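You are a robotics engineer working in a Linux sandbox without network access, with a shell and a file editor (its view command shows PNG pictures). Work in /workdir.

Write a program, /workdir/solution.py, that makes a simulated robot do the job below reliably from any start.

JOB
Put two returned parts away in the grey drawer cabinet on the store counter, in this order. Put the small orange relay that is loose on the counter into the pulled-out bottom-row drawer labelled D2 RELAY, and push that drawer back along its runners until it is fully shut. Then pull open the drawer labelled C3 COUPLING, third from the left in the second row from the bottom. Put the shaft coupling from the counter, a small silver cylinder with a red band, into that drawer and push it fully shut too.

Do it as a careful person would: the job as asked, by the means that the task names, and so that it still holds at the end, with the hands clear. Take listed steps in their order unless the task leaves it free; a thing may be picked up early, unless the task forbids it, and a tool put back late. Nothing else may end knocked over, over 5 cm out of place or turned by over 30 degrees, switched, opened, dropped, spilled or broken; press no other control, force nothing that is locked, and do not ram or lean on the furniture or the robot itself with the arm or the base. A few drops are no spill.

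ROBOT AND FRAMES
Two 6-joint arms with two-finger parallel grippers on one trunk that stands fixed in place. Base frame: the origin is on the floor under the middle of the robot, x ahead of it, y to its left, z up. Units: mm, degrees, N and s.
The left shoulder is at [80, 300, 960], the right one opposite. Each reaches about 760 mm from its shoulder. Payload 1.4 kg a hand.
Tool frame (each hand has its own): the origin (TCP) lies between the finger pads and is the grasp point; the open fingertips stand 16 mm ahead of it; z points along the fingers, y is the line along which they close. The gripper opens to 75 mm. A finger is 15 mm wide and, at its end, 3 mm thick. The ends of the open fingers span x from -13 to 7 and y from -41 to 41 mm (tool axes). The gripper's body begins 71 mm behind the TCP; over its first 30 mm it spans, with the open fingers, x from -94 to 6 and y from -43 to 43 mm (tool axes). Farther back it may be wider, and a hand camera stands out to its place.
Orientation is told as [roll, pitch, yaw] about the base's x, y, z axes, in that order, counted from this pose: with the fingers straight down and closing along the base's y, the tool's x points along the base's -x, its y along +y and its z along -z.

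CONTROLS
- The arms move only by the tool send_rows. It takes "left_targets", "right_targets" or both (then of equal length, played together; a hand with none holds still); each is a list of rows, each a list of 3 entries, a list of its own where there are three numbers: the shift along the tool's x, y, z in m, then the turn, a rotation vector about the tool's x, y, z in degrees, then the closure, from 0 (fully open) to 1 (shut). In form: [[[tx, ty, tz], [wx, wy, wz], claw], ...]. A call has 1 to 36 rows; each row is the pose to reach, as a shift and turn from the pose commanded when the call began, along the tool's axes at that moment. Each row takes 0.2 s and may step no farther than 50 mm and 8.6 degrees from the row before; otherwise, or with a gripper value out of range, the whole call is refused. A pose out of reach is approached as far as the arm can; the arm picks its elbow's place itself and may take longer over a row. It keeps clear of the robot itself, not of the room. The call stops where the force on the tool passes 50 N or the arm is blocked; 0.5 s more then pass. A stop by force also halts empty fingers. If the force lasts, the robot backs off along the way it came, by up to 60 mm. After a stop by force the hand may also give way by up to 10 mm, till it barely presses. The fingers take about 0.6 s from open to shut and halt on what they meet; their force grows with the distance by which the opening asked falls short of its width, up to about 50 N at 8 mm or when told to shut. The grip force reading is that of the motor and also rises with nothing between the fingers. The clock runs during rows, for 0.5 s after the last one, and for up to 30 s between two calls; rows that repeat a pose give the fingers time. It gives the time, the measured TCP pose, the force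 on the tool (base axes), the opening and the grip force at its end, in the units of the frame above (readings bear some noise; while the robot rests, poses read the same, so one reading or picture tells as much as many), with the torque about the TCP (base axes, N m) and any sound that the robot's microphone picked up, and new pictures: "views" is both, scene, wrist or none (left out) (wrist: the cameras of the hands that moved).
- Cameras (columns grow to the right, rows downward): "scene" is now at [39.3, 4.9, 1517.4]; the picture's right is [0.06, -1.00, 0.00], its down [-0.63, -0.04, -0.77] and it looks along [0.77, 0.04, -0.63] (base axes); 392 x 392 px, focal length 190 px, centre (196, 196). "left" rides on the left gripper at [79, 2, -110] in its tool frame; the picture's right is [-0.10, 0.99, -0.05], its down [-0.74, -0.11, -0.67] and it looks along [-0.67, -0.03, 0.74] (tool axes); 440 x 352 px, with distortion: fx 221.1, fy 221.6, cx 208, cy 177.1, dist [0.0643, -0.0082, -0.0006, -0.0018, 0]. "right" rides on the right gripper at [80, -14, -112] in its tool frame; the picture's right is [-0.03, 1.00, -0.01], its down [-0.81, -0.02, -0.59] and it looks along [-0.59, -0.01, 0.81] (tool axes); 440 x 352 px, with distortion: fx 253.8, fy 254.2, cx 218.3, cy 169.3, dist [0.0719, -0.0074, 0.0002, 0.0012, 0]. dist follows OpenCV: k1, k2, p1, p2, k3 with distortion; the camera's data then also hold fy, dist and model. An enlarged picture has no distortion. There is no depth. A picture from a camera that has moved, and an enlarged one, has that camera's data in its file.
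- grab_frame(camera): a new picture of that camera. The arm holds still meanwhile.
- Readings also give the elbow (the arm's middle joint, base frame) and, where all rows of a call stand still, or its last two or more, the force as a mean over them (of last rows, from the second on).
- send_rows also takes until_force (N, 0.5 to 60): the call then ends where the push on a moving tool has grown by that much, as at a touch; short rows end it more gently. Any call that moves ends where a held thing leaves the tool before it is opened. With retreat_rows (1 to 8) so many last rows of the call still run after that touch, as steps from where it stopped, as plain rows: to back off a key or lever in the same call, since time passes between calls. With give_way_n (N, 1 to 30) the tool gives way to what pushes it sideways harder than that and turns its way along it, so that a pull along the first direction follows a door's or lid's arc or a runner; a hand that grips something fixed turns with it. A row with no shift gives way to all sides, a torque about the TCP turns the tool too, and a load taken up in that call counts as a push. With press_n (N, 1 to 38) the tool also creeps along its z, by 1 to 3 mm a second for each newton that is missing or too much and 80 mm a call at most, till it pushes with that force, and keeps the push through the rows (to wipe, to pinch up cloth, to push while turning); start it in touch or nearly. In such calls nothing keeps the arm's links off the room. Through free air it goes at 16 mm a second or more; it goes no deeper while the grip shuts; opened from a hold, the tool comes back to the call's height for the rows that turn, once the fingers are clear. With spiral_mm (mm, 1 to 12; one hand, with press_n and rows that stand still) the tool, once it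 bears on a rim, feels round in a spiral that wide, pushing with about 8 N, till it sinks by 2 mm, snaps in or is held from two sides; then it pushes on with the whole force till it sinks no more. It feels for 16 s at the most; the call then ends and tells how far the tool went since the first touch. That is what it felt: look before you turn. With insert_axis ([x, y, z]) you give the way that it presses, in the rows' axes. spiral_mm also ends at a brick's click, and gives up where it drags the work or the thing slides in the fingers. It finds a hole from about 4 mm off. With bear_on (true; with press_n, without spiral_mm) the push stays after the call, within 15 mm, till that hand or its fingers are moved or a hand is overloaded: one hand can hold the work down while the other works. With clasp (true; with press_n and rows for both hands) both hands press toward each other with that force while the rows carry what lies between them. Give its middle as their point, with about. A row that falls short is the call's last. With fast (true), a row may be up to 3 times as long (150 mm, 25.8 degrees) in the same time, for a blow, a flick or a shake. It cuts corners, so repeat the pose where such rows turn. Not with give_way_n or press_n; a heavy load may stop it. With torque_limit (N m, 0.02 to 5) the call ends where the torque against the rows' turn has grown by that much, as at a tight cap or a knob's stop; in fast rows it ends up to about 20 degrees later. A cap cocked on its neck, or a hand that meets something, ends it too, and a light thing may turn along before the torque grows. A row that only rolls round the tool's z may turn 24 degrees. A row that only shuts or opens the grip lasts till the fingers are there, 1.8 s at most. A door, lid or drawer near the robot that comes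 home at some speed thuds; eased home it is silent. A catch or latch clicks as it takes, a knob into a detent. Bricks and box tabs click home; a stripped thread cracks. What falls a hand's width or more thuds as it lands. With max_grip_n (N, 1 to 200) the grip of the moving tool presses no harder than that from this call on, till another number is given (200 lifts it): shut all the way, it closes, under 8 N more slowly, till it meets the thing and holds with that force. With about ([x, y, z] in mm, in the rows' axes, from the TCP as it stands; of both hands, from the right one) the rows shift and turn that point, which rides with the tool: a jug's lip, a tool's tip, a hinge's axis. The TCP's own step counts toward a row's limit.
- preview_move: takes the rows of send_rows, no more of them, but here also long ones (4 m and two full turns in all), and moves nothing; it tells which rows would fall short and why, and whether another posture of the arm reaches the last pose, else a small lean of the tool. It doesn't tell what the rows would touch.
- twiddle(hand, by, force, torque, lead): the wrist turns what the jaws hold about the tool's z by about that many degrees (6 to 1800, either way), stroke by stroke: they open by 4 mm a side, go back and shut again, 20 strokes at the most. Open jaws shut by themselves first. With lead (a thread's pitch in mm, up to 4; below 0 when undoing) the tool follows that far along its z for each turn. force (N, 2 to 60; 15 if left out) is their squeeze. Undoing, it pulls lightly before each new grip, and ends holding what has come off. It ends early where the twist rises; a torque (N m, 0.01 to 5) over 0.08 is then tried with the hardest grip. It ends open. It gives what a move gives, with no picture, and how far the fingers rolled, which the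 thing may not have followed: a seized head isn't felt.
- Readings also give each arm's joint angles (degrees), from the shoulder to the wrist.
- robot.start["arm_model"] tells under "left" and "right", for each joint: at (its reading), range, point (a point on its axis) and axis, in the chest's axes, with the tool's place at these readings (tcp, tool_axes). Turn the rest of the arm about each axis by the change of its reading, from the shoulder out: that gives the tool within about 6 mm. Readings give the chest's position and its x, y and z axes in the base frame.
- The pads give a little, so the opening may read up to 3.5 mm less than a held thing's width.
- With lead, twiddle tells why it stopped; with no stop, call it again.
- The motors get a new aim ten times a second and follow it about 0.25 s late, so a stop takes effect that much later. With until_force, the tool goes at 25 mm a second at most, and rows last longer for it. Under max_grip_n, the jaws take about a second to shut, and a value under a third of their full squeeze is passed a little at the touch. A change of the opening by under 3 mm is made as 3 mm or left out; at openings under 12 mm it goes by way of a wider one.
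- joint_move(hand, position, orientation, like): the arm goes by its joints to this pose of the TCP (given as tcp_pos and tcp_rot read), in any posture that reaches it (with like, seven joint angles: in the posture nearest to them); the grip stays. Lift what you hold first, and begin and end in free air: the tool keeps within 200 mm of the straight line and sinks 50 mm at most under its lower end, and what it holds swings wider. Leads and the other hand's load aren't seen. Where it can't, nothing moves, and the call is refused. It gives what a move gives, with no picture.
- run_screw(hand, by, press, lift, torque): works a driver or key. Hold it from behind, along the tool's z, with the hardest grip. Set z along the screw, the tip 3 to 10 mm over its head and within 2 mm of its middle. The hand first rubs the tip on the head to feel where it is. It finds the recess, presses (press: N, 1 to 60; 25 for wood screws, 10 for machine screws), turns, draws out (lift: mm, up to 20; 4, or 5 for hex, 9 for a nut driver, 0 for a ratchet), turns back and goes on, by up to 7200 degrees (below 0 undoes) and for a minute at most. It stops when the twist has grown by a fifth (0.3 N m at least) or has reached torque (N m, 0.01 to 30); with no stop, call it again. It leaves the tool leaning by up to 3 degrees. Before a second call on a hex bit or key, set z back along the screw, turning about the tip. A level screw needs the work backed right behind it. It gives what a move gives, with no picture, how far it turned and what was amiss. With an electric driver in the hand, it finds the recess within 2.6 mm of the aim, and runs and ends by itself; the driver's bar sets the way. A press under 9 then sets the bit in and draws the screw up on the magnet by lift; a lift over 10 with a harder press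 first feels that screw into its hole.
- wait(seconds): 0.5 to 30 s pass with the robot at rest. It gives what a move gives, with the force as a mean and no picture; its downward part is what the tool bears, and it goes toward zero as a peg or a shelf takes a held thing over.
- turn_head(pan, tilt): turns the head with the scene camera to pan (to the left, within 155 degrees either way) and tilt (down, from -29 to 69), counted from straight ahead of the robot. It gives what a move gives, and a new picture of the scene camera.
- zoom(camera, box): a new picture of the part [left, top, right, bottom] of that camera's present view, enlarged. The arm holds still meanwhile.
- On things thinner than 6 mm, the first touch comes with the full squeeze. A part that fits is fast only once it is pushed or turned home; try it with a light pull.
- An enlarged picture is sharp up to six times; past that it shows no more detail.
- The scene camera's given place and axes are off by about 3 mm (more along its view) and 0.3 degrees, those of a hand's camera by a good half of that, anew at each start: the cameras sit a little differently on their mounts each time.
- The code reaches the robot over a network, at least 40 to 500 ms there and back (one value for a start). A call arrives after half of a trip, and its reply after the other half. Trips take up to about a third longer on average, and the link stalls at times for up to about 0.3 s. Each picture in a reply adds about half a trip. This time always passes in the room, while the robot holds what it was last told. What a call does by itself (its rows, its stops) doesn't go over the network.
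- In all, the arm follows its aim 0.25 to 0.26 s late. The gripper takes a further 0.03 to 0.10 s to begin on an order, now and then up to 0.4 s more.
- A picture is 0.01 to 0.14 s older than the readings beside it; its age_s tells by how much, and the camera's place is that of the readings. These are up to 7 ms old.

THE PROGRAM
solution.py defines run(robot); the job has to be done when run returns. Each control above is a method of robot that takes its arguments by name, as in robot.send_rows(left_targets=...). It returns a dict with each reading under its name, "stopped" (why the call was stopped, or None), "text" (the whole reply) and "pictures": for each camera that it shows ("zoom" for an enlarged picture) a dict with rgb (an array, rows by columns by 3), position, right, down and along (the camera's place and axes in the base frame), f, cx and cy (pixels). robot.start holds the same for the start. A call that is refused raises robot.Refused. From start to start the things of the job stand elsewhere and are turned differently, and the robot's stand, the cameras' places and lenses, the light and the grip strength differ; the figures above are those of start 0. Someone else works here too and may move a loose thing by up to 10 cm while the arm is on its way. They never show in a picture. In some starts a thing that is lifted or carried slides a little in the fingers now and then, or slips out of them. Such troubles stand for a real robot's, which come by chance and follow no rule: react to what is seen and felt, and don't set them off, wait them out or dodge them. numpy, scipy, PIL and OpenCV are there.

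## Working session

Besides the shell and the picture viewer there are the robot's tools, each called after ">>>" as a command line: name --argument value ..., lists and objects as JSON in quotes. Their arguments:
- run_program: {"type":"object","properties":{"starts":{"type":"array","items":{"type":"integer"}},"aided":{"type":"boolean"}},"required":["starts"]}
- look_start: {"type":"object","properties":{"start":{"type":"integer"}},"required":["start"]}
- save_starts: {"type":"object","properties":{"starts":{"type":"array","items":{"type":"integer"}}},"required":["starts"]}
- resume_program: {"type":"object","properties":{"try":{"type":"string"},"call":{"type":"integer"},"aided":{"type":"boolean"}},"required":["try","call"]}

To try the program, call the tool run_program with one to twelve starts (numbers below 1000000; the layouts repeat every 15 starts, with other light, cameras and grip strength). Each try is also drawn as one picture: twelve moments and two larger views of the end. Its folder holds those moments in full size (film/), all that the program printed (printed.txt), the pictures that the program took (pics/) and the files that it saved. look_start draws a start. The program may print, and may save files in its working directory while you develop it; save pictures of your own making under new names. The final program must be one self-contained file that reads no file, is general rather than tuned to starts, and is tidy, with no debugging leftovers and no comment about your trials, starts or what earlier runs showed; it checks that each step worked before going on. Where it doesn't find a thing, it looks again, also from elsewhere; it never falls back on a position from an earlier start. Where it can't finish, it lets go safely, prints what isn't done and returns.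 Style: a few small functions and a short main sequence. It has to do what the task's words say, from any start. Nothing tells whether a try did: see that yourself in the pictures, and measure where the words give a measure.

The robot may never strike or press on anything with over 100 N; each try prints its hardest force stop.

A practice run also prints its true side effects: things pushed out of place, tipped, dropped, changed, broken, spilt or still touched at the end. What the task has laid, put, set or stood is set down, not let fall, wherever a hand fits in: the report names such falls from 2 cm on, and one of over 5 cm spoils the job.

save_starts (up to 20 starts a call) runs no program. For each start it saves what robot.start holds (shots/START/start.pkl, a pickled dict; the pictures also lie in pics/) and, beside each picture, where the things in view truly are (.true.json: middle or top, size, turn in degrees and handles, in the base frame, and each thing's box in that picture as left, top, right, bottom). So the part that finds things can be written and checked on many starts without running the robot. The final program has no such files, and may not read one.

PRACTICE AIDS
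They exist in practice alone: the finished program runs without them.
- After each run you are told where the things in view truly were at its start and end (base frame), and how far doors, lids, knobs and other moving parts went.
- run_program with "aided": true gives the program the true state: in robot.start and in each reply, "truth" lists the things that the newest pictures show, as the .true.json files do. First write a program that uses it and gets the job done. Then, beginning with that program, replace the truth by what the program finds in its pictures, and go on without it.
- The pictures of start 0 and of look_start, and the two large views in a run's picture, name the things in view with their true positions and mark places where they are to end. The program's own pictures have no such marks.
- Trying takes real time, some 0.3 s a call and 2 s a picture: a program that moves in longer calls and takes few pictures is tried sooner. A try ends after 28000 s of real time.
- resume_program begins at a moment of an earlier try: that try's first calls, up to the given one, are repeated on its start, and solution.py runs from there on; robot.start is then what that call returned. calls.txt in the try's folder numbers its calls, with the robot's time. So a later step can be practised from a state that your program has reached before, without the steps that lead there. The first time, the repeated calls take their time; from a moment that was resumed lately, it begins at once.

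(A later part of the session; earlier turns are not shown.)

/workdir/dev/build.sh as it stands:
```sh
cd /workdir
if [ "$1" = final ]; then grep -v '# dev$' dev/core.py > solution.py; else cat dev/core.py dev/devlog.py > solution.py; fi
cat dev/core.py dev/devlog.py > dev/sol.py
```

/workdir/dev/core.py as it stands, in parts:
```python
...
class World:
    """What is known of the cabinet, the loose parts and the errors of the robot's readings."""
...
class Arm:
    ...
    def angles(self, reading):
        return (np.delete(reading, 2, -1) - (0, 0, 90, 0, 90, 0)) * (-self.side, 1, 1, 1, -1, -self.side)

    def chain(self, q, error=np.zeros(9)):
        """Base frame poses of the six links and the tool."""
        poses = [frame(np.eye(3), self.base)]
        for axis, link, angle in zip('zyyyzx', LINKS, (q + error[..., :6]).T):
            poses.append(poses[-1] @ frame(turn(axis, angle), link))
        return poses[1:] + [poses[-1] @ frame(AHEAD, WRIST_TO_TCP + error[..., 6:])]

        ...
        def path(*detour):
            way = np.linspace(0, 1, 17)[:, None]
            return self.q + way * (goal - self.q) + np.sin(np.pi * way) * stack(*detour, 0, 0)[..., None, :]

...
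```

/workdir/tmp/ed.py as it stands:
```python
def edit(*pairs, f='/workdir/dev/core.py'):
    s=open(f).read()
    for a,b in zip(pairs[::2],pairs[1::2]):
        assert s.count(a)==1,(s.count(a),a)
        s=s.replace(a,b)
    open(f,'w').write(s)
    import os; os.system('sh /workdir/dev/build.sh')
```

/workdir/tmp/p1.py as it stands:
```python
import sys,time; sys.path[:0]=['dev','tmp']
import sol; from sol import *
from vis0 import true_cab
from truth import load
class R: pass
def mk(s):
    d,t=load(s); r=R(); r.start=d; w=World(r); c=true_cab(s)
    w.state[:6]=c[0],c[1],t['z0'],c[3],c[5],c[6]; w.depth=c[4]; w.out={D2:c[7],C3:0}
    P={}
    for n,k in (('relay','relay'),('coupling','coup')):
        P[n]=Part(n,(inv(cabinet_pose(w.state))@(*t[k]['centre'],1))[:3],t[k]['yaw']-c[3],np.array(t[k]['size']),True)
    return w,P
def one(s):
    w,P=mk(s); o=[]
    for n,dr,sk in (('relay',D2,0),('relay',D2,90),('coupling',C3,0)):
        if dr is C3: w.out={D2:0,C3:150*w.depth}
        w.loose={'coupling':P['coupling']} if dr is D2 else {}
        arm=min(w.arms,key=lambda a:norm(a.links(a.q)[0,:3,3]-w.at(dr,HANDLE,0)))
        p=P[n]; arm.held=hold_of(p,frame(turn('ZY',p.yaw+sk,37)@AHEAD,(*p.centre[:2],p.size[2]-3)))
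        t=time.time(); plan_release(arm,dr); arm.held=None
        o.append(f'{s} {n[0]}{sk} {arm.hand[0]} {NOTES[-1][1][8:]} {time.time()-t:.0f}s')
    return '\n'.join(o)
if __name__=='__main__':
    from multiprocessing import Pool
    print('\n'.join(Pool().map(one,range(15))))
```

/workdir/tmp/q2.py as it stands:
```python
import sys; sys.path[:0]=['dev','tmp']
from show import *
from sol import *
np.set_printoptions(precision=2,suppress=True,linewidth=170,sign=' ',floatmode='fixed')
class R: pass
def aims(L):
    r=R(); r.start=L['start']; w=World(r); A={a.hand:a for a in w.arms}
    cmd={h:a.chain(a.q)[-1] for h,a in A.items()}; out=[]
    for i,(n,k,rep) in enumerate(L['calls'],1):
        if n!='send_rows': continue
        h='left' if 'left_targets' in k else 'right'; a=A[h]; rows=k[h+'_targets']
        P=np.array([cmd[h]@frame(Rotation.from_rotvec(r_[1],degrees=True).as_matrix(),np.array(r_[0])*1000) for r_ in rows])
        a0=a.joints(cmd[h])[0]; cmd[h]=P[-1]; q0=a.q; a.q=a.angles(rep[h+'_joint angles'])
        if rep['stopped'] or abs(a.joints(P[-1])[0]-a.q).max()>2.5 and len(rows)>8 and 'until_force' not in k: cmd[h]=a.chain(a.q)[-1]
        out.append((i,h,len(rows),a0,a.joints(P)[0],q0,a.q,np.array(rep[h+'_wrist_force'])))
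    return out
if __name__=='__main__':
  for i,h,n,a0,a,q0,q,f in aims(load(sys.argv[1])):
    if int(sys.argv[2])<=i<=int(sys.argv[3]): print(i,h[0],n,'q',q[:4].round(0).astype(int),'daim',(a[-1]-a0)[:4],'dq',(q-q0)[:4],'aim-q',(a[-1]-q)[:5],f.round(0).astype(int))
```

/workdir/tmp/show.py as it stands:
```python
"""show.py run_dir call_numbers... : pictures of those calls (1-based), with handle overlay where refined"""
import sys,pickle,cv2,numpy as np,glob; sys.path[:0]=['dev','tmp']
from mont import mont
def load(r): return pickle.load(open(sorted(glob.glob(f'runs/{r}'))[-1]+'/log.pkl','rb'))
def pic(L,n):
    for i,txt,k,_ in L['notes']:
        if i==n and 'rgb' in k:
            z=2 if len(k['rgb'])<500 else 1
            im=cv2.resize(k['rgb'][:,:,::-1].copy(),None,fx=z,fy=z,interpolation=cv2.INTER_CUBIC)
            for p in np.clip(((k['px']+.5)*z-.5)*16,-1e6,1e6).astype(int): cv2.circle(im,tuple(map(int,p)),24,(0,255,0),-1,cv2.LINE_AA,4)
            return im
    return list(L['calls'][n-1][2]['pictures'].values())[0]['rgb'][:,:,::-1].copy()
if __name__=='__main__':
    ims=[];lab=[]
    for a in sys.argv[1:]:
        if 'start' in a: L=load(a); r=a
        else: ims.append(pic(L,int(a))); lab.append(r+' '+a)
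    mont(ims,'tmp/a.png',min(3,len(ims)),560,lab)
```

>>> run_program --starts '[1,3,6,7,10,12]' --aided true

```text
start 1: the program ran to its end; ended at 155 s after 84 calls; force stops 0; side effects: none; picture: runs/011_start1/film.png
truly, at the start (base frame, mm): timer relay middle [536.0, -132.0, 827.0], turned 8.0 degrees; electrics cabinet drawer d-two middle [636.0, -23.0, 852.0], slid to 141.0 (shut 0.0, open 141.0); electrics cabinet drawer c-three middle [771.0, -167.0, 961.0], slid to 0.0 (shut 0.0, open 141.0); shaft coupling middle [462.0, -162.0, 826.0], turned -8.0 degrees; issue card middle [441.0, 250.0, 809.0], turned -88.0 degrees; pre-inked stamp middle [482.0, 441.0, 842.0], turned -92.0 degrees; electrics cabinet drawer d-four middle [765.0, -305.0, 852.0], slid to 0.0 (shut 0.0, open 141.0); electrics cabinet drawer c-four middle [765.0, -305.0, 961.0], slid to -0.0 (shut 0.0, open 141.0); camera cable middle [632.0, -598.0, 813.0]; fittings cabinet drawer d-four middle [788.0, 307.0, 850.0], slid to 0.0 (shut 0.0, open 144.0); electrics cabinet drawer d-three middle [771.0, -167.0, 852.0], slid to 0.0 (shut 0.0, open 141.0); fittings cabinet drawer c-four middle [788.0, 307.0, 956.0], slid to 0.0 (shut 0.0, open 144.0); electrics cabinet drawer b-four middle [765.0, -305.0, 1070.0], slid to 0.0 (shut 0.0, open 141.0); fittings cabinet drawer d-three middle [794.0, 451.0, 850.0], slid to 0.0 (shut 0.0, open 144.0); fittings cabinet drawer b-four middle [788.0, 307.0, 1062.0], slid to 0.0 (shut 0.0, open 144.0); fittings cabinet drawer c-three middle [794.0, 451.0, 956.0], slid to 0.0 (shut 0.0, open 144.0)
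truly, at the end (base frame, mm): timer relay middle [536.0, -132.0, 827.0], turned 8.0 degrees; electrics cabinet drawer d-two middle [636.0, -23.0, 852.0], slid to 141.0 (shut 0.0, open 141.0); electrics cabinet drawer c-three middle [771.0, -167.0, 961.0], slid to 0.0 (shut 0.0, open 141.0); shaft coupling middle [462.0, -162.0, 826.0], turned -8.0 degrees; electrics cabinet drawer d-three middle [771.0, -167.0, 852.0], slid to 0.0 (shut 0.0, open 141.0); electrics cabinet drawer c-two middle [777.0, -29.0, 961.0], slid to 0.0 (shut 0.0, open 141.0); electrics cabinet drawer d-four middle [765.0, -305.0, 852.0], slid to 0.0 (shut 0.0, open 141.0); electrics cabinet drawer c-four middle [765.0, -305.0, 961.0], slid to -0.0 (shut 0.0, open 141.0); electrics cabinet drawer b-three middle [771.0, -167.0, 1070.0], slid to 0.0 (shut 0.0, open 141.0); pre-inked stamp middle [482.0, 441.0, 842.0], turned -92.0 degrees; electrics cabinet drawer b-two middle [777.0, -29.0, 1070.0], slid to 0.0 (shut 0.0, open 141.0); electrics cabinet drawer b-four middle [765.0, -305.0, 1070.0], slid to 0.0 (shut 0.0, open 141.0); electrics cabinet drawer d-one middle [783.0, 109.0, 852.0], slid to 0.0 (shut 0.0, open 141.0); electrics cabinet drawer c-one middle [783.0, 109.0, 961.0], slid to -0.0 (shut 0.0, open 141.0); electrics cabinet drawer a-three middle [771.0, -167.0, 1179.0], slid to 0.0 (shut 0.0, open 141.0); issue card middle [441.0, 250.0, 809.0], turned -88.0 degrees
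truly, parts that move: electrics cabinet drawer d-two slides from 0 (shut) to 141 (open) mm: 141 at the start, 141 to 141 on the way, 141 at the end; electrics cabinet drawer c-three slides from 0 (shut) to 141 (open) mm: 0 at the start, 0 to 0 on the way, 0 at the end; electrics cabinet drawer d-four slides from 0 (shut) to 141 (open) mm: 0 at the start, 0 to 0 on the way, 0 at the end; electrics cabinet drawer c-four slides from 0 (shut) to 141 (open) mm: -0 at the start, -0 to -0 on the way, -0 at the end; fittings cabinet drawer d-four slides from 0 (shut) to 144 (open) mm: 0 at the start, 0 to 0 on the way, 0 at the end; electrics cabinet drawer d-three slides from 0 (shut) to 141 (open) mm: 0 at the start, 0 to 0 on the way, 0 at the end; fittings cabinet drawer c-four slides from 0 (shut) to 144 (open) mm: 0 at the start, 0 to 0 on the way, 0 at the end; electrics cabinet drawer b-four slides from 0 (shut) to 141 (open) mm: 0 at the start, 0 to 0 on the way, 0 at the end
Trying again: the relay is no longer where it was seen.
Trying again: the relay is no longer where it was seen.
Trying again: the relay is no longer where it was seen.
Trying again: the relay is no longer where it was seen.
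Trying again: the relay is no longer where it was seen.
Stopped, as the relay is no longer where it was seen. Not done: put the relay into D2, shut D2, put the coupling into C3, shut C3.

start 3: the program ran to its end; ended at 319 s after 127 calls; force stops 0; side effects: timer relay was let fall 3 cm into its place; shaft coupling was let fall 3 cm into its place; picture: runs/011_start3/film.png
truly, at the start (base frame, mm): timer relay middle [540.0, -190.0, 803.0], turned -53.0 degrees; electrics cabinet drawer d-two middle [770.0, -148.0, 828.0], slid to 145.5 (shut 0.0, open 146.0); electrics cabinet drawer c-three middle [910.0, -288.0, 935.0], slid to 0.0 (shut 0.0, open 146.0); shaft coupling middle [566.0, -283.0, 801.0], turned 14.0 degrees; pre-inked stamp middle [577.0, 302.0, 817.0], turned -92.0 degrees; issue card middle [599.0, 115.0, 785.0], turned -88.0 degrees
truly, at the end (base frame, mm): timer relay middle [967.0, -198.0, 821.0], turned 2.0 degrees; electrics cabinet drawer d-two middle [914.0, -154.0, 828.0], slid to 1.4 (shut 0.0, open 146.0); electrics cabinet drawer c-three middle [910.0, -288.0, 935.0], slid to -0.0 (shut 0.0, open 146.0); pre-inked stamp middle [577.0, 302.0, 817.0], turned -92.0 degrees
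truly, parts that move: electrics cabinet drawer d-two slides from 0 (shut) to 146 (open) mm: 145.5 at the start, 1.4 to 145.5 on the way, 1.4 at the end; electrics cabinet drawer c-three slides from 0 (shut) to 146 (open) mm: 0 at the start, 0 to 145.5 on the way, -0 at the end; electrics cabinet drawer b-three slides from 0 (shut) to 146 (open) mm: 0 at the start, 0 to 0 on the way, 0 at the end; electrics cabinet drawer b-two slides from 0 (shut) to 146 (open) mm: 0 at the start, 0 to 0 on the way, 0 at the end; electrics cabinet drawer a-three slides from 0 (shut) to 146 (open) mm: 0 at the start, 0 to 0 on the way, 0 at the end; electrics cabinet drawer c-two slides from 0 (shut) to 146 (open) mm: 0 at the start, 0 to 0 on the way, 0 at the end; electrics cabinet drawer a-two slides from 0 (shut) to 146 (open) mm: 0 at the start, 0 to 0 on the way, 0 at the end; electrics cabinet drawer b-four slides from 0 (shut) to 146 (open) mm: 0 at the start, 0 to 0 on the way, 0 at the end

start 6: the program ran to its end; ended at 378 s after 156 calls; force stops 0; side effects: shaft coupling was let fall 2 cm into its place; picture: runs/011_start6/film.png
truly, at the start (base frame, mm): timer relay middle [177.0, -584.0, 947.0], turned -24.0 degrees; electrics cabinet drawer d-two middle [215.0, -784.0, 976.0], slid to 167.1 (shut 0.0, open 167.0); electrics cabinet drawer c-three middle [80.0, -964.0, 1101.0], slid to 0.0 (shut 0.0, open 167.0); shaft coupling middle [21.0, -671.0, 945.0], turned -70.0 degrees; issue card middle [484.0, -545.0, 927.0], turned -171.0 degrees; pre-inked stamp middle [704.0, -576.0, 964.0], turned -175.0 degrees
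truly, at the end (base frame, mm): electrics cabinet drawer d-two middle [230.0, -951.0, 976.0], slid to -0.0 (shut 0.0, open 167.0); electrics cabinet drawer c-three middle [80.0, -964.0, 1101.0], slid to -0.0 (shut 0.0, open 167.0); issue card middle [484.0, -545.0, 927.0], turned -171.0 degrees
truly, parts that move: electrics cabinet drawer d-two slides from 0 (shut) to 167 (open) mm: 167.1 at the start, -0 to 167.1 on the way, -0 at the end; electrics cabinet drawer c-three slides from 0 (shut) to 167 (open) mm: 0 at the start, 0 to 167 on the way, -0 at the end; electrics cabinet drawer b-three slides from 0 (shut) to 167 (open) mm: 0 at the start, 0 to 0 on the way, 0 at the end; electrics cabinet drawer b-two slides from 0 (shut) to 167 (open) mm: 0 at the start, 0 to 0 on the way, 0 at the end; electrics cabinet drawer c-two slides from 0 (shut) to 167 (open) mm: 0 at the start, 0 to 0 on the way, 0 at the end; electrics cabinet drawer a-three slides from 0 (shut) to 167 (open) mm: 0 at the start, 0 to 0 on the way, 0 at the end; electrics cabinet drawer a-two slides from 0 (shut) to 167 (open) mm: 0 at the start, 0 to 0 on the way, 0 at the end; electrics cabinet drawer b-four slides from 0 (shut) to 167 (open) mm: 0 at the start, 0 to 0 on the way, 0 at the end
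Trying again: the fingers did not close on the relay.

start 7: the program ran to its end; ended at 59 s after 30 calls; force stops 0; side effects: none; picture: runs/011_start7/film.png
truly, at the start (base frame, mm): timer relay middle [367.0, 61.0, 889.0], turned -82.0 degrees; electrics cabinet drawer d-two middle [680.0, 112.0, 917.0], slid to 138.8 (shut 0.0, open 147.0); electrics cabinet drawer c-three middle [816.0, -40.0, 1036.0], slid to 0.0 (shut 0.0, open 147.0); shaft coupling middle [399.0, -48.0, 888.0], turned -19.0 degrees; issue card middle [445.0, 401.0, 870.0], turned -87.0 degrees
truly, at the end (base frame, mm): timer relay middle [367.0, 61.0, 889.0], turned -82.0 degrees; electrics cabinet drawer d-two middle [680.0, 112.0, 917.0], slid to 138.8 (shut 0.0, open 147.0); electrics cabinet drawer c-three middle [816.0, -40.0, 1036.0], slid to 0.0 (shut 0.0, open 147.0); shaft coupling middle [399.0, -48.0, 888.0], turned -19.0 degrees; issue card middle [445.0, 401.0, 870.0], turned -87.0 degrees; plug-in relay middle [682.0, 142.0, 910.0], turned -5.0 degrees; plug-in relay middle [680.0, 81.0, 910.0], turned -6.0 degrees; electrics cabinet drawer b-two middle [818.0, 109.0, 1155.0], slid to 0.0 (shut 0.0, open 147.0); electrics cabinet drawer b-one middle [821.0, 259.0, 1155.0], slid to 0.0 (shut 0.0, open 147.0); electrics cabinet drawer a-two middle [818.0, 109.0, 1274.0], slid to 0.0 (shut 0.0, open 147.0); electrics cabinet drawer c-two middle [818.0, 109.0, 1036.0], slid to 0.0 (shut 0.0, open 147.0); electrics cabinet drawer a-one middle [821.0, 259.0, 1274.0], slid to 0.0 (shut 0.0, open 147.0); electrics cabinet drawer c-one middle [821.0, 259.0, 1036.0], slid to 0.0 (shut 0.0, open 147.0)
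truly, parts that move: electrics cabinet drawer d-two slides from 0 (shut) to 147 (open) mm: 138.8 at the start, 138.8 to 138.8 on the way, 138.8 at the end; electrics cabinet drawer c-three slides from 0 (shut) to 147 (open) mm: 0 at the start, 0 to 0 on the way, 0 at the end; electrics cabinet drawer b-one slides from 0 (shut) to 147 (open) mm: 0 at the start, 0 to 0 on the way, 0 at the end; electrics cabinet drawer b-two slides from 0 (shut) to 147 (open) mm: 0 at the start, 0 to 0 on the way, 0 at the end; electrics cabinet drawer c-one slides from 0 (shut) to 147 (open) mm: 0 at the start, 0 to 0 on the way, 0 at the end; electrics cabinet drawer c-two slides from 0 (shut) to 147 (open) mm: 0 at the start, 0 to 0 on the way, 0 at the end; electrics cabinet drawer a-one slides from 0 (shut) to 147 (open) mm: 0 at the start, 0 to 0 on the way, 0 at the end; electrics cabinet drawer a-two slides from 0 (shut) to 147 (open) mm: 0 at the start, 0 to 0 on the way, 0 at the end
Trying again: left hand out of reach, approached as far as the arm can.
Trying again: left hand out of reach, approached as far as the arm can.
Trying again: left hand out of reach, approached as far as the arm can.
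Trying again: left hand out of reach, approached as far as the arm can.
Trying again: left hand out of reach, approached as far as the arm can.
Stopped, as left hand out of reach, approached as far as the arm can. Not done: put the relay into D2, shut D2, put the coupling into C3, shut C3.

start 10: the program ran to its end; ended at 83 s after 38 calls; force stops 0; side effects: none; picture: runs/011_start10/film.png
truly, at the start (base frame, mm): timer relay middle [437.0, 271.0, 795.0], turned 172.0 degrees; electrics cabinet drawer d-two middle [534.0, 369.0, 821.0], slid to 132.7 (shut 0.0, open 140.0); electrics cabinet drawer c-three middle [731.0, 334.0, 931.0], slid to 0.0 (shut 0.0, open 140.0); shaft coupling middle [527.0, 223.0, 793.0], turned 57.0 degrees; issue card middle [206.0, 467.0, 777.0], turned -48.0 degrees; electrics cabinet drawer c-two middle [638.0, 451.0, 931.0], slid to 0.0 (shut 0.0, open 140.0); electrics cabinet drawer d-one middle [545.0, 569.0, 821.0], slid to 0.0 (shut 0.0, open 140.0); electrics cabinet drawer b-two middle [638.0, 451.0, 1041.0], slid to 0.0 (shut 0.0, open 140.0); electrics cabinet drawer d-three middle [731.0, 334.0, 821.0], slid to 0.0 (shut 0.0, open 140.0); electrics cabinet drawer b-one middle [545.0, 569.0, 1041.0], slid to 0.0 (shut 0.0, open 140.0); electrics cabinet drawer b-three middle [731.0, 334.0, 1041.0], slid to 0.0 (shut 0.0, open 140.0); electrics cabinet drawer a-two middle [638.0, 451.0, 1151.0], slid to 0.0 (shut 0.0, open 140.0); electrics cabinet drawer a-one middle [545.0, 569.0, 1151.0], slid to 0.0 (shut 0.0, open 140.0); fittings cabinet drawer c-four middle [422.0, 727.0, 919.0], slid to 0.0 (shut 0.0, open 139.0); electrics cabinet drawer a-three middle [731.0, 334.0, 1151.0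], slid to 0.0 (shut 0.0, open 140.0); fittings cabinet drawer d-four middle [422.0, 727.0, 817.0], slid to 0.0 (shut 0.0, open 139.0)
truly, at the end (base frame, mm): timer relay middle [437.0, 271.0, 795.0], turned 172.0 degrees; electrics cabinet drawer d-two middle [534.0, 369.0, 821.0], slid to 132.7 (shut 0.0, open 140.0); electrics cabinet drawer c-three middle [731.0, 334.0, 931.0], slid to 0.0 (shut 0.0, open 140.0); shaft coupling middle [527.0, 223.0, 793.0], turned 57.0 degrees; pre-inked stamp middle [155.0, 662.0, 809.0], turned -52.0 degrees; issue card middle [206.0, 467.0, 777.0], turned -48.0 degrees; fittings cabinet drawer c-four middle [422.0, 727.0, 919.0], slid to 0.0 (shut 0.0, open 139.0); fittings cabinet drawer b-four middle [422.0, 727.0, 1021.0], slid to 0.0 (shut 0.0, open 139.0); fittings cabinet drawer c-three middle [336.0, 835.0, 919.0], slid to 0.0 (shut 0.0, open 139.0); fittings cabinet drawer d-three middle [336.0, 835.0, 817.0], slid to 0.0 (shut 0.0, open 139.0); fittings cabinet drawer b-three middle [336.0, 835.0, 1021.0], slid to 0.0 (shut 0.0, open 139.0); electrics cabinet drawer c-one middle [545.0, 569.0, 931.0], slid to 0.0 (shut 0.0, open 140.0); electrics cabinet drawer d-one middle [545.0, 569.0, 821.0], slid to 0.0 (shut 0.0, open 140.0); fittings cabinet drawer a-four middle [422.0, 727.0, 1122.0], slid to 0.0 (shut 0.0, open 139.0); electrics cabinet drawer b-one middle [545.0, 569.0, 1041.0], slid to 0.0 (shut 0.0, open 140.0); fittings cabinet drawer a-three middle [336.0, 835.0, 1122.0], slid to 0.0 (shut 0.0, open 139.0)
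truly, parts that move: electrics cabinet drawer d-two slides from 0 (shut) to 140 (open) mm: 132.7 at the start, 132.7 to 132.7 on the way, 132.7 at the end; electrics cabinet drawer c-three slides from 0 (shut) to 140 (open) mm: 0 at the start, 0 to 0 on the way, 0 at the end; electrics cabinet drawer c-two slides from 0 (shut) to 140 (open) mm: 0 at the start, 0 to 0 on the way, 0 at the end; electrics cabinet drawer d-one slides from 0 (shut) to 140 (open) mm: 0 at the start, 0 to 0 on the way, 0 at the end; electrics cabinet drawer b-two slides from 0 (shut) to 140 (open) mm: 0 at the start, 0 to 0 on the way, 0 at the end; electrics cabinet drawer d-three slides from 0 (shut) to 140 (open) mm: 0 at the start, 0 to 0 on the way, 0 at the end; electrics cabinet drawer b-one slides from 0 (shut) to 140 (open) mm: 0 at the start, 0 to 0 on the way, 0 at the end; electrics cabinet drawer b-three slides from 0 (shut) to 140 (open) mm: 0 at the start, 0 to 0 on the way, 0 at the end
Trying again: left hand out of reach, approached as far as the arm can.
Trying again: left hand out of reach, approached as far as the arm can.
Trying again: left hand out of reach, approached as far as the arm can.
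Trying again: left hand out of reach, approached as far as the arm can.
Trying again: left hand out of reach, approached as far as the arm can.
Stopped, as left hand out of reach, approached as far as the arm can. Not done: put the relay into D2, shut D2, put the coupling into C3, shut C3.

start 12: the program ran to its end; ended at 145 s after 84 calls; force stops 0; side effects: none; picture: runs/011_start12/film.png
truly, at the start (base frame, mm): timer relay middle [391.0, -51.0, 810.0], turned -9.0 degrees; electrics cabinet drawer d-two floor top [608.0, -34.0, 810.0], turned -96.0 degrees; electrics cabinet drawer d-two middle [606.0, -34.0, 833.0], slid to 137.3 (shut 0.0, open 149.0); electrics cabinet drawer c-three middle [728.0, -196.0, 934.0], slid to 0.0 (shut 0.0, open 149.0); shaft coupling middle [511.0, -153.0, 810.0], turned -6.0 degrees; issue card middle [445.0, 264.0, 793.0], turned -92.0 degrees; pre-inked stamp middle [543.0, 443.0, 825.0], turned -96.0 degrees; plug-in relay middle [604.0, -64.0, 828.0], turned -11.0 degrees; electrics cabinet drawer c-four middle [713.0, -344.0, 934.0], slid to 0.0 (shut 0.0, open 149.0); electrics cabinet drawer d-four middle [713.0, -344.0, 833.0], slid to 0.0 (shut 0.0, open 149.0); electrics cabinet drawer d-three middle [728.0, -196.0, 833.0], slid to 0.0 (shut 0.0, open 149.0); electrics cabinet drawer b-four middle [713.0, -344.0, 1035.0], slid to 0.0 (shut 0.0, open 149.0); camera cable middle [602.0, -584.0, 797.0]; plug-in relay middle [611.0, -4.0, 828.0], turned -10.0 degrees; electrics cabinet drawer b-three middle [728.0, -196.0, 1035.0], slid to 0.0 (shut 0.0, open 149.0); fittings cabinet drawer c-four middle [786.0, 301.0, 937.0], slid to 0.0 (shut 0.0, open 141.0)
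truly, at the end (base frame, mm): timer relay middle [391.0, -51.0, 810.0], turned -9.0 degrees; electrics cabinet drawer d-two floor top [608.0, -34.0, 810.0], turned -96.0 degrees; electrics cabinet drawer d-two middle [606.0, -34.0, 833.0], slid to 137.3 (shut 0.0, open 149.0); electrics cabinet drawer c-three middle [728.0, -196.0, 934.0], slid to 0.0 (shut 0.0, open 149.0); shaft coupling middle [511.0, -153.0, 810.0], turned -6.0 degrees; plug-in relay middle [611.0, -4.0, 828.0], turned -10.0 degrees; issue card middle [445.0, 264.0, 793.0], turned -92.0 degrees; electrics cabinet drawer c-two middle [742.0, -47.0, 934.0], slid to 0.0 (shut 0.0, open 149.0); electrics cabinet drawer d-three middle [728.0, -196.0, 833.0], slid to 0.0 (shut 0.0, open 149.0); pre-inked stamp middle [543.0, 443.0, 825.0], turned -96.0 degrees; electrics cabinet drawer d-one middle [757.0, 101.0, 833.0], slid to 0.0 (shut 0.0, open 149.0); electrics cabinet drawer b-two middle [742.0, -47.0, 1035.0], slid to 0.0 (shut 0.0, open 149.0); electrics cabinet drawer c-one middle [757.0, 101.0, 934.0], slid to 0.0 (shut 0.0, open 149.0); electrics cabinet drawer b-three middle [728.0, -196.0, 1035.0], slid to 0.0 (shut 0.0, open 149.0); electrics cabinet drawer d-four middle [713.0, -344.0, 833.0], slid to 0.0 (shut 0.0, open 149.0); electrics cabinet drawer b-one middle [757.0, 101.0, 1035.0], slid to 0.0 (shut 0.0, open 149.0)
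truly, parts that move: electrics cabinet drawer d-two slides from 0 (shut) to 149 (open) mm: 137.3 at the start, 137.3 to 137.3 on the way, 137.3 at the end; electrics cabinet drawer c-three slides from 0 (shut) to 149 (open) mm: 0 at the start, 0 to 0 on the way, 0 at the end; electrics cabinet drawer c-four slides from 0 (shut) to 149 (open) mm: 0 at the start, 0 to 0 on the way, 0 at the end; electrics cabinet drawer d-four slides from 0 (shut) to 149 (open) mm: 0 at the start, 0 to 0 on the way, 0 at the end; electrics cabinet drawer d-three slides from 0 (shut) to 149 (open) mm: 0 at the start, 0 to 0 on the way, 0 at the end; electrics cabinet drawer b-four slides from 0 (shut) to 149 (open) mm: 0 at the start, 0 to 0 on the way, 0 at the end; electrics cabinet drawer b-three slides from 0 (shut) to 149 (open) mm: 0 at the start, 0 to 0 on the way, 0 at the end; fittings cabinet drawer c-four slides from 0 (shut) to 141 (open) mm: 0 at the start, 0 to 0 on the way, 0 at the end
Trying again: the relay is no longer where it was seen.
Trying again: the relay is no longer where it was seen.
Trying again: the relay is no longer where it was seen.
Trying again: the relay is no longer where it was seen.
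Trying again: the relay is no longer where it was seen.
Stopped, as the relay is no longer where it was seen. Not done: put the relay into D2, shut D2, put the coupling into C3, shut C3.
```

```bash
cd /workdir && for s in 1 12; do echo == $s; grep -v travel runs/011_start$s/notes.txt | head -19 | cut -c1-150|tail -16; done; for s in 7 10; do echo == $s; cat runs/011_start$s/notes.txt | grep -v move| head -14 | cut -c1-420; done; python3 tmp/q2.py 011_start7 1 26
```

```text
== 1
19 refine 180 180 0.13 1.28 [-13.1 -1.5 11.8] [699.3 -25.6 796.3 -2.3 0.937 1.006]
20 out D2 143.34 0.41
22 refine 100 116 0.33 3.46 [16.9 -2.4 -8.0] [686.5 -22.7 799.7 -2.3 0.926 0.998]
24 refine 91 103 0.18 2.37 [-1.8 1.7 -0.7] [686.4 -23.4 800.0 -2.3 0.927 1.000]
26 out D2 141.48 0.41
30 part 1.76 relay [-142.4 -114.2 17.9] 12.09 [26.3 21.0 35.8] True
30 part 0.74 coupling [-215.7 -147.8 17.4] 20.00 [30.0 31.5 34.9] True
33 move [-189.1 -124.2 94.1] [-1.112 -0.7 -0.4] 0 [-1.112 -0.7 -0.4]
34 refine 54 63 0.31 2.97 [4.9 0.2 -2.3] [680.1 -22.7 804.7 -2.4 0.920 0.992]
34 part inf relay
34 SETBACK the relay is no longer where it was seen
36 out D2 140.29 0.40
40 part 1.75 relay [-141.1 -113.3 17.8] 11.82 [26.0 20.9 35.7] True
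40 part 0.68 coupling [-213.8 -146.6 17.3] 110.00 [29.8 31.2 34.7] True
43 move [-187.8 -123.1 94.0] [-0.3 0.3 0.4] 0 [-0.3 0.3 0.4]
44 refine 56 71 0.25 1.72 [-0.1 0.4 0.938] [680.7 -22.9 803.9 -2.4 0.921 0.994]
== 12
19 refine 164 164 0.11 0.91 [-7.4 2.0 7.6] [642.1 -34.4 792.9 -5.5 0.995 0.917]
20 out D2 137.59 0.45
22 refine 66 86 0.63 6.06 [-54.5 -4.1 61.9] [675.2 -38.9 757.0 -5.4 1.037 0.958]
24 refine 43 49 0.51 4.13 [-4.7 -6.1 -7.6] [681.8 -32.4 753.7 -5.3 1.037 0.958]
26 out D2 143.26 0.44
30 part 1.97 relay [-260.9 -40.5 18.0] -2.18 [26.2 21.5 35.9] True
30 part 0.41 coupling [-125.8 -133.4 17.6] 70.00 [30.3 30.1 35.2] True
33 move [-307.8 -38.7 95.3] [0.0 -0.772 0.3] 0 [0.0 -0.772 0.3]
34 refine 46 63 0.77 6.12 [-4.0 -1.8 -8.8] [680.6 -30.4 755.7 -5.2 1.029 0.951]
34 part inf relay
34 SETBACK the relay is no longer where it was seen
36 out D2 142.19 0.44
40 part 2.08 relay [-258.7 -40.2 17.9] -2.00 [26.0 21.2 35.8] True
40 part 0.21 coupling [-124.9 -132.4 17.5] 20.00 [30.1 29.5 35.0] True
43 move [-305.7 -38.6 95.0] [0.1 0.2 0.5] 0 [0.1 0.2 0.5]
44 refine 42 53 0.64 1.96 [-1.229 -1.011 1.283] [681.1 -30.1 753.8 -5.1 1.029 0.953]
== 7
2 travel left [30.0 -30.0 15.0 55.0 0.0 0.0] [-0.1 0.1 -0.0 -0.0 0.0 0.0] [124.9 124.4 123.9 123.3 122.7 122.0 121.3 120.5 119.8]
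3 travel right [-30.0 -30.0 15.0 55.0 0.0 0.0] [-0.1 0.1 0.1 0.0 0.0 0.0] [124.9 124.4 123.9 123.3 122.7 122.0 121.3 120.5 119.8]
14 grid 35 14.84
19 refine 178 178 0.10 0.52 [-4.6 -1.168 0.747] [719.2 112.2 872.1 -0.7 0.993 1.074]
20 out D2 138.95 0.64
20 travel left [-10.6 3.1 -12.8 55.6 -9.9 10.0] [-0.1 0.1 -0.0 0.1 0.0 0.0] [97.6 99.6 101.4 102.9 104.1 104.9 105.5 105.7 105.6]
21 RESYNC [0.4 0.3 -0.3 -0.3 -19.4 0.1]
22 refine 58 82 0.66 3.28 [-8.9 -15.9 2.6] [728.5 118.6 870.7 -0.6 1.001 1.084]
22 travel left [2.7 23.3 -24.0 54.0 -27.4 27.2] [-0.0 0.0 -0.0 0.1 0.0 0.0] [107.1 106.9 106.6 106.2 105.7 105.1 104.4 103.5 102.6]
23 RESYNC [6.2 -2.4 -0.1 1.132 -69.8 2.2]
24 refine 31 53 0.94 4.24 [-6.5 3.8 6.5] [735.8 122.4 864.2 -0.724 1.013 1.097]
24 travel left [-20.6 1.020 -17.7 64.2 2.2 -5.1] [-0.0 -0.0 0.1 -0.1 0.0 0.0] [101.4 102.7 103.9 104.9 105.7 106.3 106.8 107.0 107.1]
25 TROUBLE t: 39.7
left_tcp_pos: [441.5, 213.6, 1160.7]
== 10
2 travel left [35.7 -30.0 15.0 55.0 0.0 0.0] [0.1 -0.1 -0.1 0.0 0.0 0.0] [103.2 108.1 110.2 109.5 113.6 122.3 123.5 121.9 120.0]
3 travel right [-30.0 -30.0 15.0 55.0 0.0 0.0] [-0.1 -0.1 -0.1 -0.0 0.0 0.0] [128.0 128.0 127.7 127.1 126.2 125.0 123.6 121.9 120.0]
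14 grid 36 14.95
19 refine 179 179 0.18 2.11 [-15.4 4.3 21.7] [553.2 389.0 790.9 38.5 0.985 0.985]
20 out D2 132.48 0.47
20 travel left [-11.8 -38.4 34.2 52.3 18.2 -19.2] [0.0 0.0 -0.1 -0.0 0.0 0.0] [161.0 166.2 166.3 168.5 172.2 176.0 175.4 174.7 174.1]
21 RESYNC [-0.1 0.2 -0.1 -0.1 37.3 -0.6]
22 refine 118 130 0.21 3.00 [-11.6 10.9 13.1] [562.3 395.6 779.1 38.4 0.997 0.999]
22 travel left [23.3 -25.9 46.5 24.9 -14.3 9.5] [0.1 0.1 -0.1 0.0 0.0 0.0] [184.7 185.8 186.8 187.9 164.9 144.0 128.3 120.1 118.6]
23 RESYNC [-16.5 11.3 6.5 0.6 -8.7 -10.3]
24 refine 45 51 0.30 4.60 [4.8 9.6 5.7] [571.0 393.2 778.8 38.3 0.995 0.997]
24 travel left [30.3 -30.0 15.0 55.0 0.0 0.0] [-0.2 -0.0 -0.0 -0.0 0.0 0.0] [146.2 148.5 152.2 157.1 161.7 164.3 168.0 172.6 177.9]
25 RESYNC [2.3 -1.200 -2.0 2.2 12.2 3.5]
26 out D2 131.85 0.40
1 l 10 q [ -1 -18  10  73] daim [ -0.54 -26.10 -19.45  19.95] dq [ -0.80 -25.90 -18.80  19.40] aim-q [ 0.26 -0.20 -0.65  0.55  1.62] [ 0 -1 -2]
2 r 10 q [ 15 -18  10  74] daim [  4.41 -25.60 -20.15  20.81] dq [  4.50 -25.70 -19.20  20.20] aim-q [-0.09  0.10 -0.95  0.61 -0.17] [ 0 -1 -4]
3 l 9 q [ 28 -30  15  55] daim [ 31.04 -12.40   6.35 -18.75] dq [ 29.50 -12.30   5.10 -17.60] aim-q [ 1.80 -0.30  0.60 -0.60  2.15] [ 2  0  2]
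4 r 9 q [-30 -30  15  55] daim [-45.51 -12.70   6.65 -19.51] dq [-45.50 -12.40   5.70 -18.70] aim-q [-0.10 -0.20  0.00 -0.20 -0.05] [ 2  0  4]
21 l 13 q [-11   3 -13  56] daim [-41.05  34.06 -28.38   0.65] dq [-39.60  33.50 -27.50   0.30] aim-q [  0.35   0.26  -0.28  -0.25 -19.45] [-4  1 -5]
23 l 7 q [ -3  26 -24  53] daim [ 14.08  20.53 -11.45  -1.87] dq [  7.90  22.90 -11.40  -3.00] aim-q [  6.18  -2.37  -0.05   1.13 -69.77] [ 2  0  1]
25 l 13 q [ 11  25 -36  88] daim [ 25.76  11.26 -28.64  34.17] dq [ 14.10  -1.10 -11.50  35.60] aim-q [  17.84    9.99  -17.19   -0.30 -150.54] [-3 -2 -3]
26 l 24 q [ 10   7   3  28] daim [ 19.40 -55.60  51.00 -33.20] dq [ -0.70 -17.70  38.60 -59.90] aim-q [ 20.10 -37.90  12.40  26.40 -87.45] [ 5  2  2]
```

```bash
cd /workdir && PYTHONPATH=tmp python3 - <<'E'
from ed import edit
edit("(-self.side, 1, 1, 1, -1, -self.side)","(-self.side, 1, 1, 1, self.side, -self.side)")
E
cat > tmp/q3.py <<'E'
import sys; sys.path[:0]=['dev','tmp']
from q2 import *
for r_ in ('011_start7','011_start10','011_start3'):
    L=load(r_); r=R(); r.start=L['start']; w=World(r)
    for a in w.arms:
        print(r_,a.hand,max(norm(a.chain(a.angles(rep[a.hand+'_joint angles']))[-1][:3,3]-rep[a.hand+'_tcp_pos']) for n,k,rep in L['calls'] if n=='send_rows'),a.low,a.high)
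E
python3 tmp/q3.py; python3 tmp/show.py 011_start1 34 011_start12 22 24 34; grep -v travel runs/011_start6/notes.txt | sed -n 4,28p | cut -c1-170
```

```text
011_start7 left 0.6919139154085954 [-173.00  -88.00  -88.00  -88.00  -88.00 -118.00] [ 148.00  118.00   85.00   88.00   88.00  118.00]
011_start7 right 0.9115252900866154 [-148.00  -88.00  -88.00  -88.00  -88.00 -118.00] [ 173.00  118.00   85.00   88.00   88.00  118.00]
011_start10 left 0.6713159738455087 [-173.00  -88.00  -88.00  -88.00  -88.00 -118.00] [ 148.00  118.00   85.00   88.00   88.00  118.00]
011_start10 right 0.5805179577340656 [-148.00  -88.00  -88.00  -88.00  -88.00 -118.00] [ 173.00  118.00   85.00   88.00   88.00  118.00]
011_start3 left 0.43311716656370464 [-173.00  -88.00  -88.00  -88.00  -88.00 -118.00] [ 148.00  118.00   85.00   88.00   88.00  118.00]
011_start3 right 0.9979968121707552 [-148.00  -88.00  -88.00  -88.00  -88.00 -118.00] [ 173.00  118.00   85.00   88.00   88.00  118.00]
20 refine 168 170 0.23 2.14 [27.7 19.5 -19.2] [212.5 -820.4 935.5 -85.0 0.984 1.111]
22 out D2 164.19 0.69
24 refine 118 122 0.17 2.10 [-10.9 -4.8 -1.067] [217.4 -821.2 935.6 -84.9 0.984 1.112]
26 refine 75 85 0.24 1.80 [-7.4 -0.830 1.7] [220.9 -830.7 928.9 -84.9 0.996 1.126]
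28 out D2 166.60 0.67
32 part 1.88 relay [-256.0 -18.4 19.8] 60.96 [29.2 22.9 39.6] True
32 part 0.18 coupling [-185.4 -181.0 19.4] 160.00 [33.5 33.0 38.8] True
35 move [-278.8 -59.3 99.1] [1.147 -0.3 -1.6] 0 [1.147 -0.3 -1.6]
36 refine 11 16 0.36 2.05 [-1.8 0.831 3.6] [220.9 -835.6 926.8 -84.9 1.002 1.132]
36 part 2.62 relay [-259.6 -26.3 18.7] 59.56 [29.8 23.3 37.4] True
36 grasp [-3.6 -7.9 -1.072] [-256.0 -18.4 36.6] [0.4 0.7 -0.6] [-83.5 -15.0 38.2 31.9 39.6 -46.6]
37 move [-262.2 -30.7 61.7] [0.4 0.942 -0.6] 0 [0.4 0.942 -0.6]
38 move [-256.6 -20.4 32.3] [0.3 0.2 -0.0] 0 [0.3 0.2 -0.0]
39 gripped 0.00
41 move [-261.9 -29.7 61.1] [-0.3 -0.5 -2.1] 0 [-0.3 -0.5 -2.1]
42 move [-277.6 -59.6 97.5] [0.2 -0.724 -3.3] 0 [0.2 -0.724 -3.3]
42 SETBACK the fingers did not close on the relay
44 out D2 166.60 0.68
48 part 1.94 relay [-239.9 -104.6 19.8] 56.59 [29.1 23.1 39.7] True
48 part 0.25 coupling [-185.4 -181.0 19.4] 110.00 [33.5 33.0 38.8] True
51 move [-265.6 -143.5 99.5] [-0.7 -0.5 -1.9] 0 [-0.7 -0.5 -1.9]
52 refine 11 16 0.36 2.77 [-4.1 3.5 2.6] [222.2 -835.3 925.4 -84.9 1.003 1.133]
52 part 3.53 relay [-238.3 -106.1 19.4] 59.40 [30.0 24.1 38.9] True
52 grasp [1.6 -1.5 -0.4] [-239.9 -104.6 36.7] [0.4 0.6 -0.6] [-101.9 -7.0 30.0 45.3 45.4 -64.9]
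53 move [-244.6 -115.7 65.7] [0.5 -0.0 -1.046] 0 [0.5 -0.0 -1.046]
```

View /workdir/tmp/a.png

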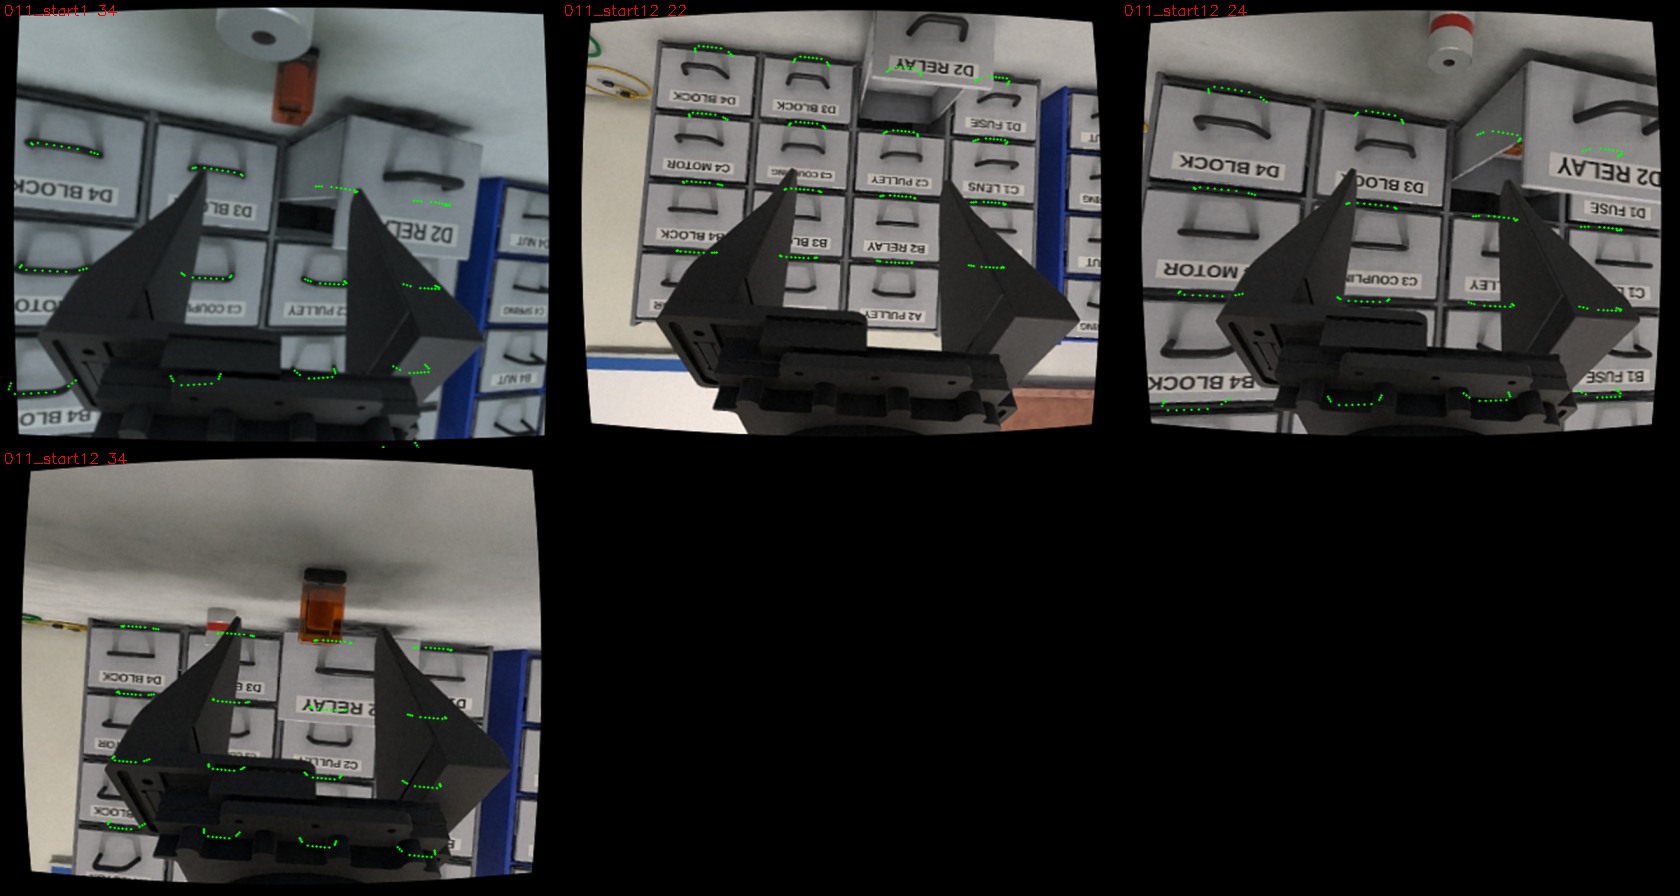

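```bash
cd /workdir && cat > tmp/q4.py <<'E'
import sys; sys.path[:0]=['dev','tmp']
from q2 import *
rows=[]
for r_,n in (('011_start1',34),('011_start12',34),('011_start6',36),('010_start0',37),('011_start1',(27,30)),('011_start12',(27,30)),('011_start6',(29,32)),('010_start0',(30,33)),('011_start3',(27,30))):
    L=load(r_); g=lambda n:list(L['calls'][n-1][2]['pictures'].values())[0]['rgb']
    try: rgb=g(n) if type(n) is int else np.vstack([np.hstack([g(n[0]),g(n[0]+1)]),np.hstack([g(n[0]+2),g(n[0]+3)])])
    except Exception as e: print(r_,e); continue
    red, green, blue = np.float32(rgb / np.percentile(rgb, 75, axis=(0, 1))).transpose(2, 0, 1)
    redness = (red - np.maximum(green, blue)) / (red + 0.1); r2=(red-blue)/(red+.1)
    _,_,st,c=cv2.connectedComponentsWithStats(np.uint8(redness>.28)); k=1+st[1:,4].argmax(); x,y=c[k]
    t=[cv2.resize(cv2.getRectSubPix(im,(90,90),(x,y)),(180,180),interpolation=0) for im in (rgb[:,:,::-1].copy(),*(cv2.applyColorMap(np.uint8(v.clip(0,1)*255),cv2.COLORMAP_JET) for v in (redness*1.6,r2)))]
    rows.append(np.vstack(t))
cv2.imwrite('tmp/a.png',np.hstack(rows))
E
python3 tmp/q4.py; cat tmp/p2.py tmp/p3.py
```

```text
import sys,time,pickle; sys.path[:0]=['dev','tmp']
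from p1 import *
sol.ECHO=False
np.set_printoptions(precision=1,suppress=True,linewidth=170)
fp=sol.fit_part
def spy(view,name,px):
    r=list(fp(view,name,px)); ALL.append(round(min(x[0] for x in r),1)); LY.append(round(min(x[0] for x in r if not x[1].standing),1)); return r
sol.fit_part=spy
for s in range(12):
    w,P=mk(s); L=pickle.load(open(f'runs/006_start{s}/log.pkl','rb'))['log']
    import vis0; V=vis0.scene_fit(s,L)[1][0]
    for n,e,o in (('relay',L[7],L[8]),('coupling',L[8],L[7])):
        ALL=[];LY=[]; p=find_part(View(w,e['pic'],lambda r,x:V.T),n); a=ALL;ly=LY
        ALL=[];LY=[]; find_part(View(w,o['pic'],lambda r,x:V.T),n)
        print(s,n,np.array(a),'lying',np.array(ly),'other',np.array(ALL),*(p and (p.centre-P[n].centre,p.size-P[n].size,n=='relay' and round((p.yaw-P[n].yaw+90)%180-90),p.standing) or []))
import sys,time,pickle; sys.path[:0]=['dev','tmp']
from p1 import *
import inspect
sol.ECHO=False
np.set_printoptions(precision=1,suppress=True,linewidth=170)
D=[]
for s in range(12):
    w,P=mk(s); L=pickle.load(open(f'runs/006_start{s}/log.pkl','rb'))['log']; D.append((View(w,L[8]['pic'],lambda r,x:r),P))
print(np.array([np.r_[P['relay'].size,P['coupling'].size]/v.world.scale().mean() for v,P in D]).T)
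src=inspect.getsource(sol.outline)
for a in (62,70,78):
  for h in (4,5,6):
    exec(src.replace('-78, 78',f'-{a}, {a}').replace('4.5',str(h)),sol.__dict__)
    R=[]
    for v,P in D:
        p=find_part(v,'coupling'); m=float(sol.NOTES[-1][1].split()[1])
        if p: R.append(np.r_[m,p.centre-P['coupling'].centre,p.size-P['coupling'].size])
    print(a,h,len(R),np.mean(R,0),np.std(R,0))
```

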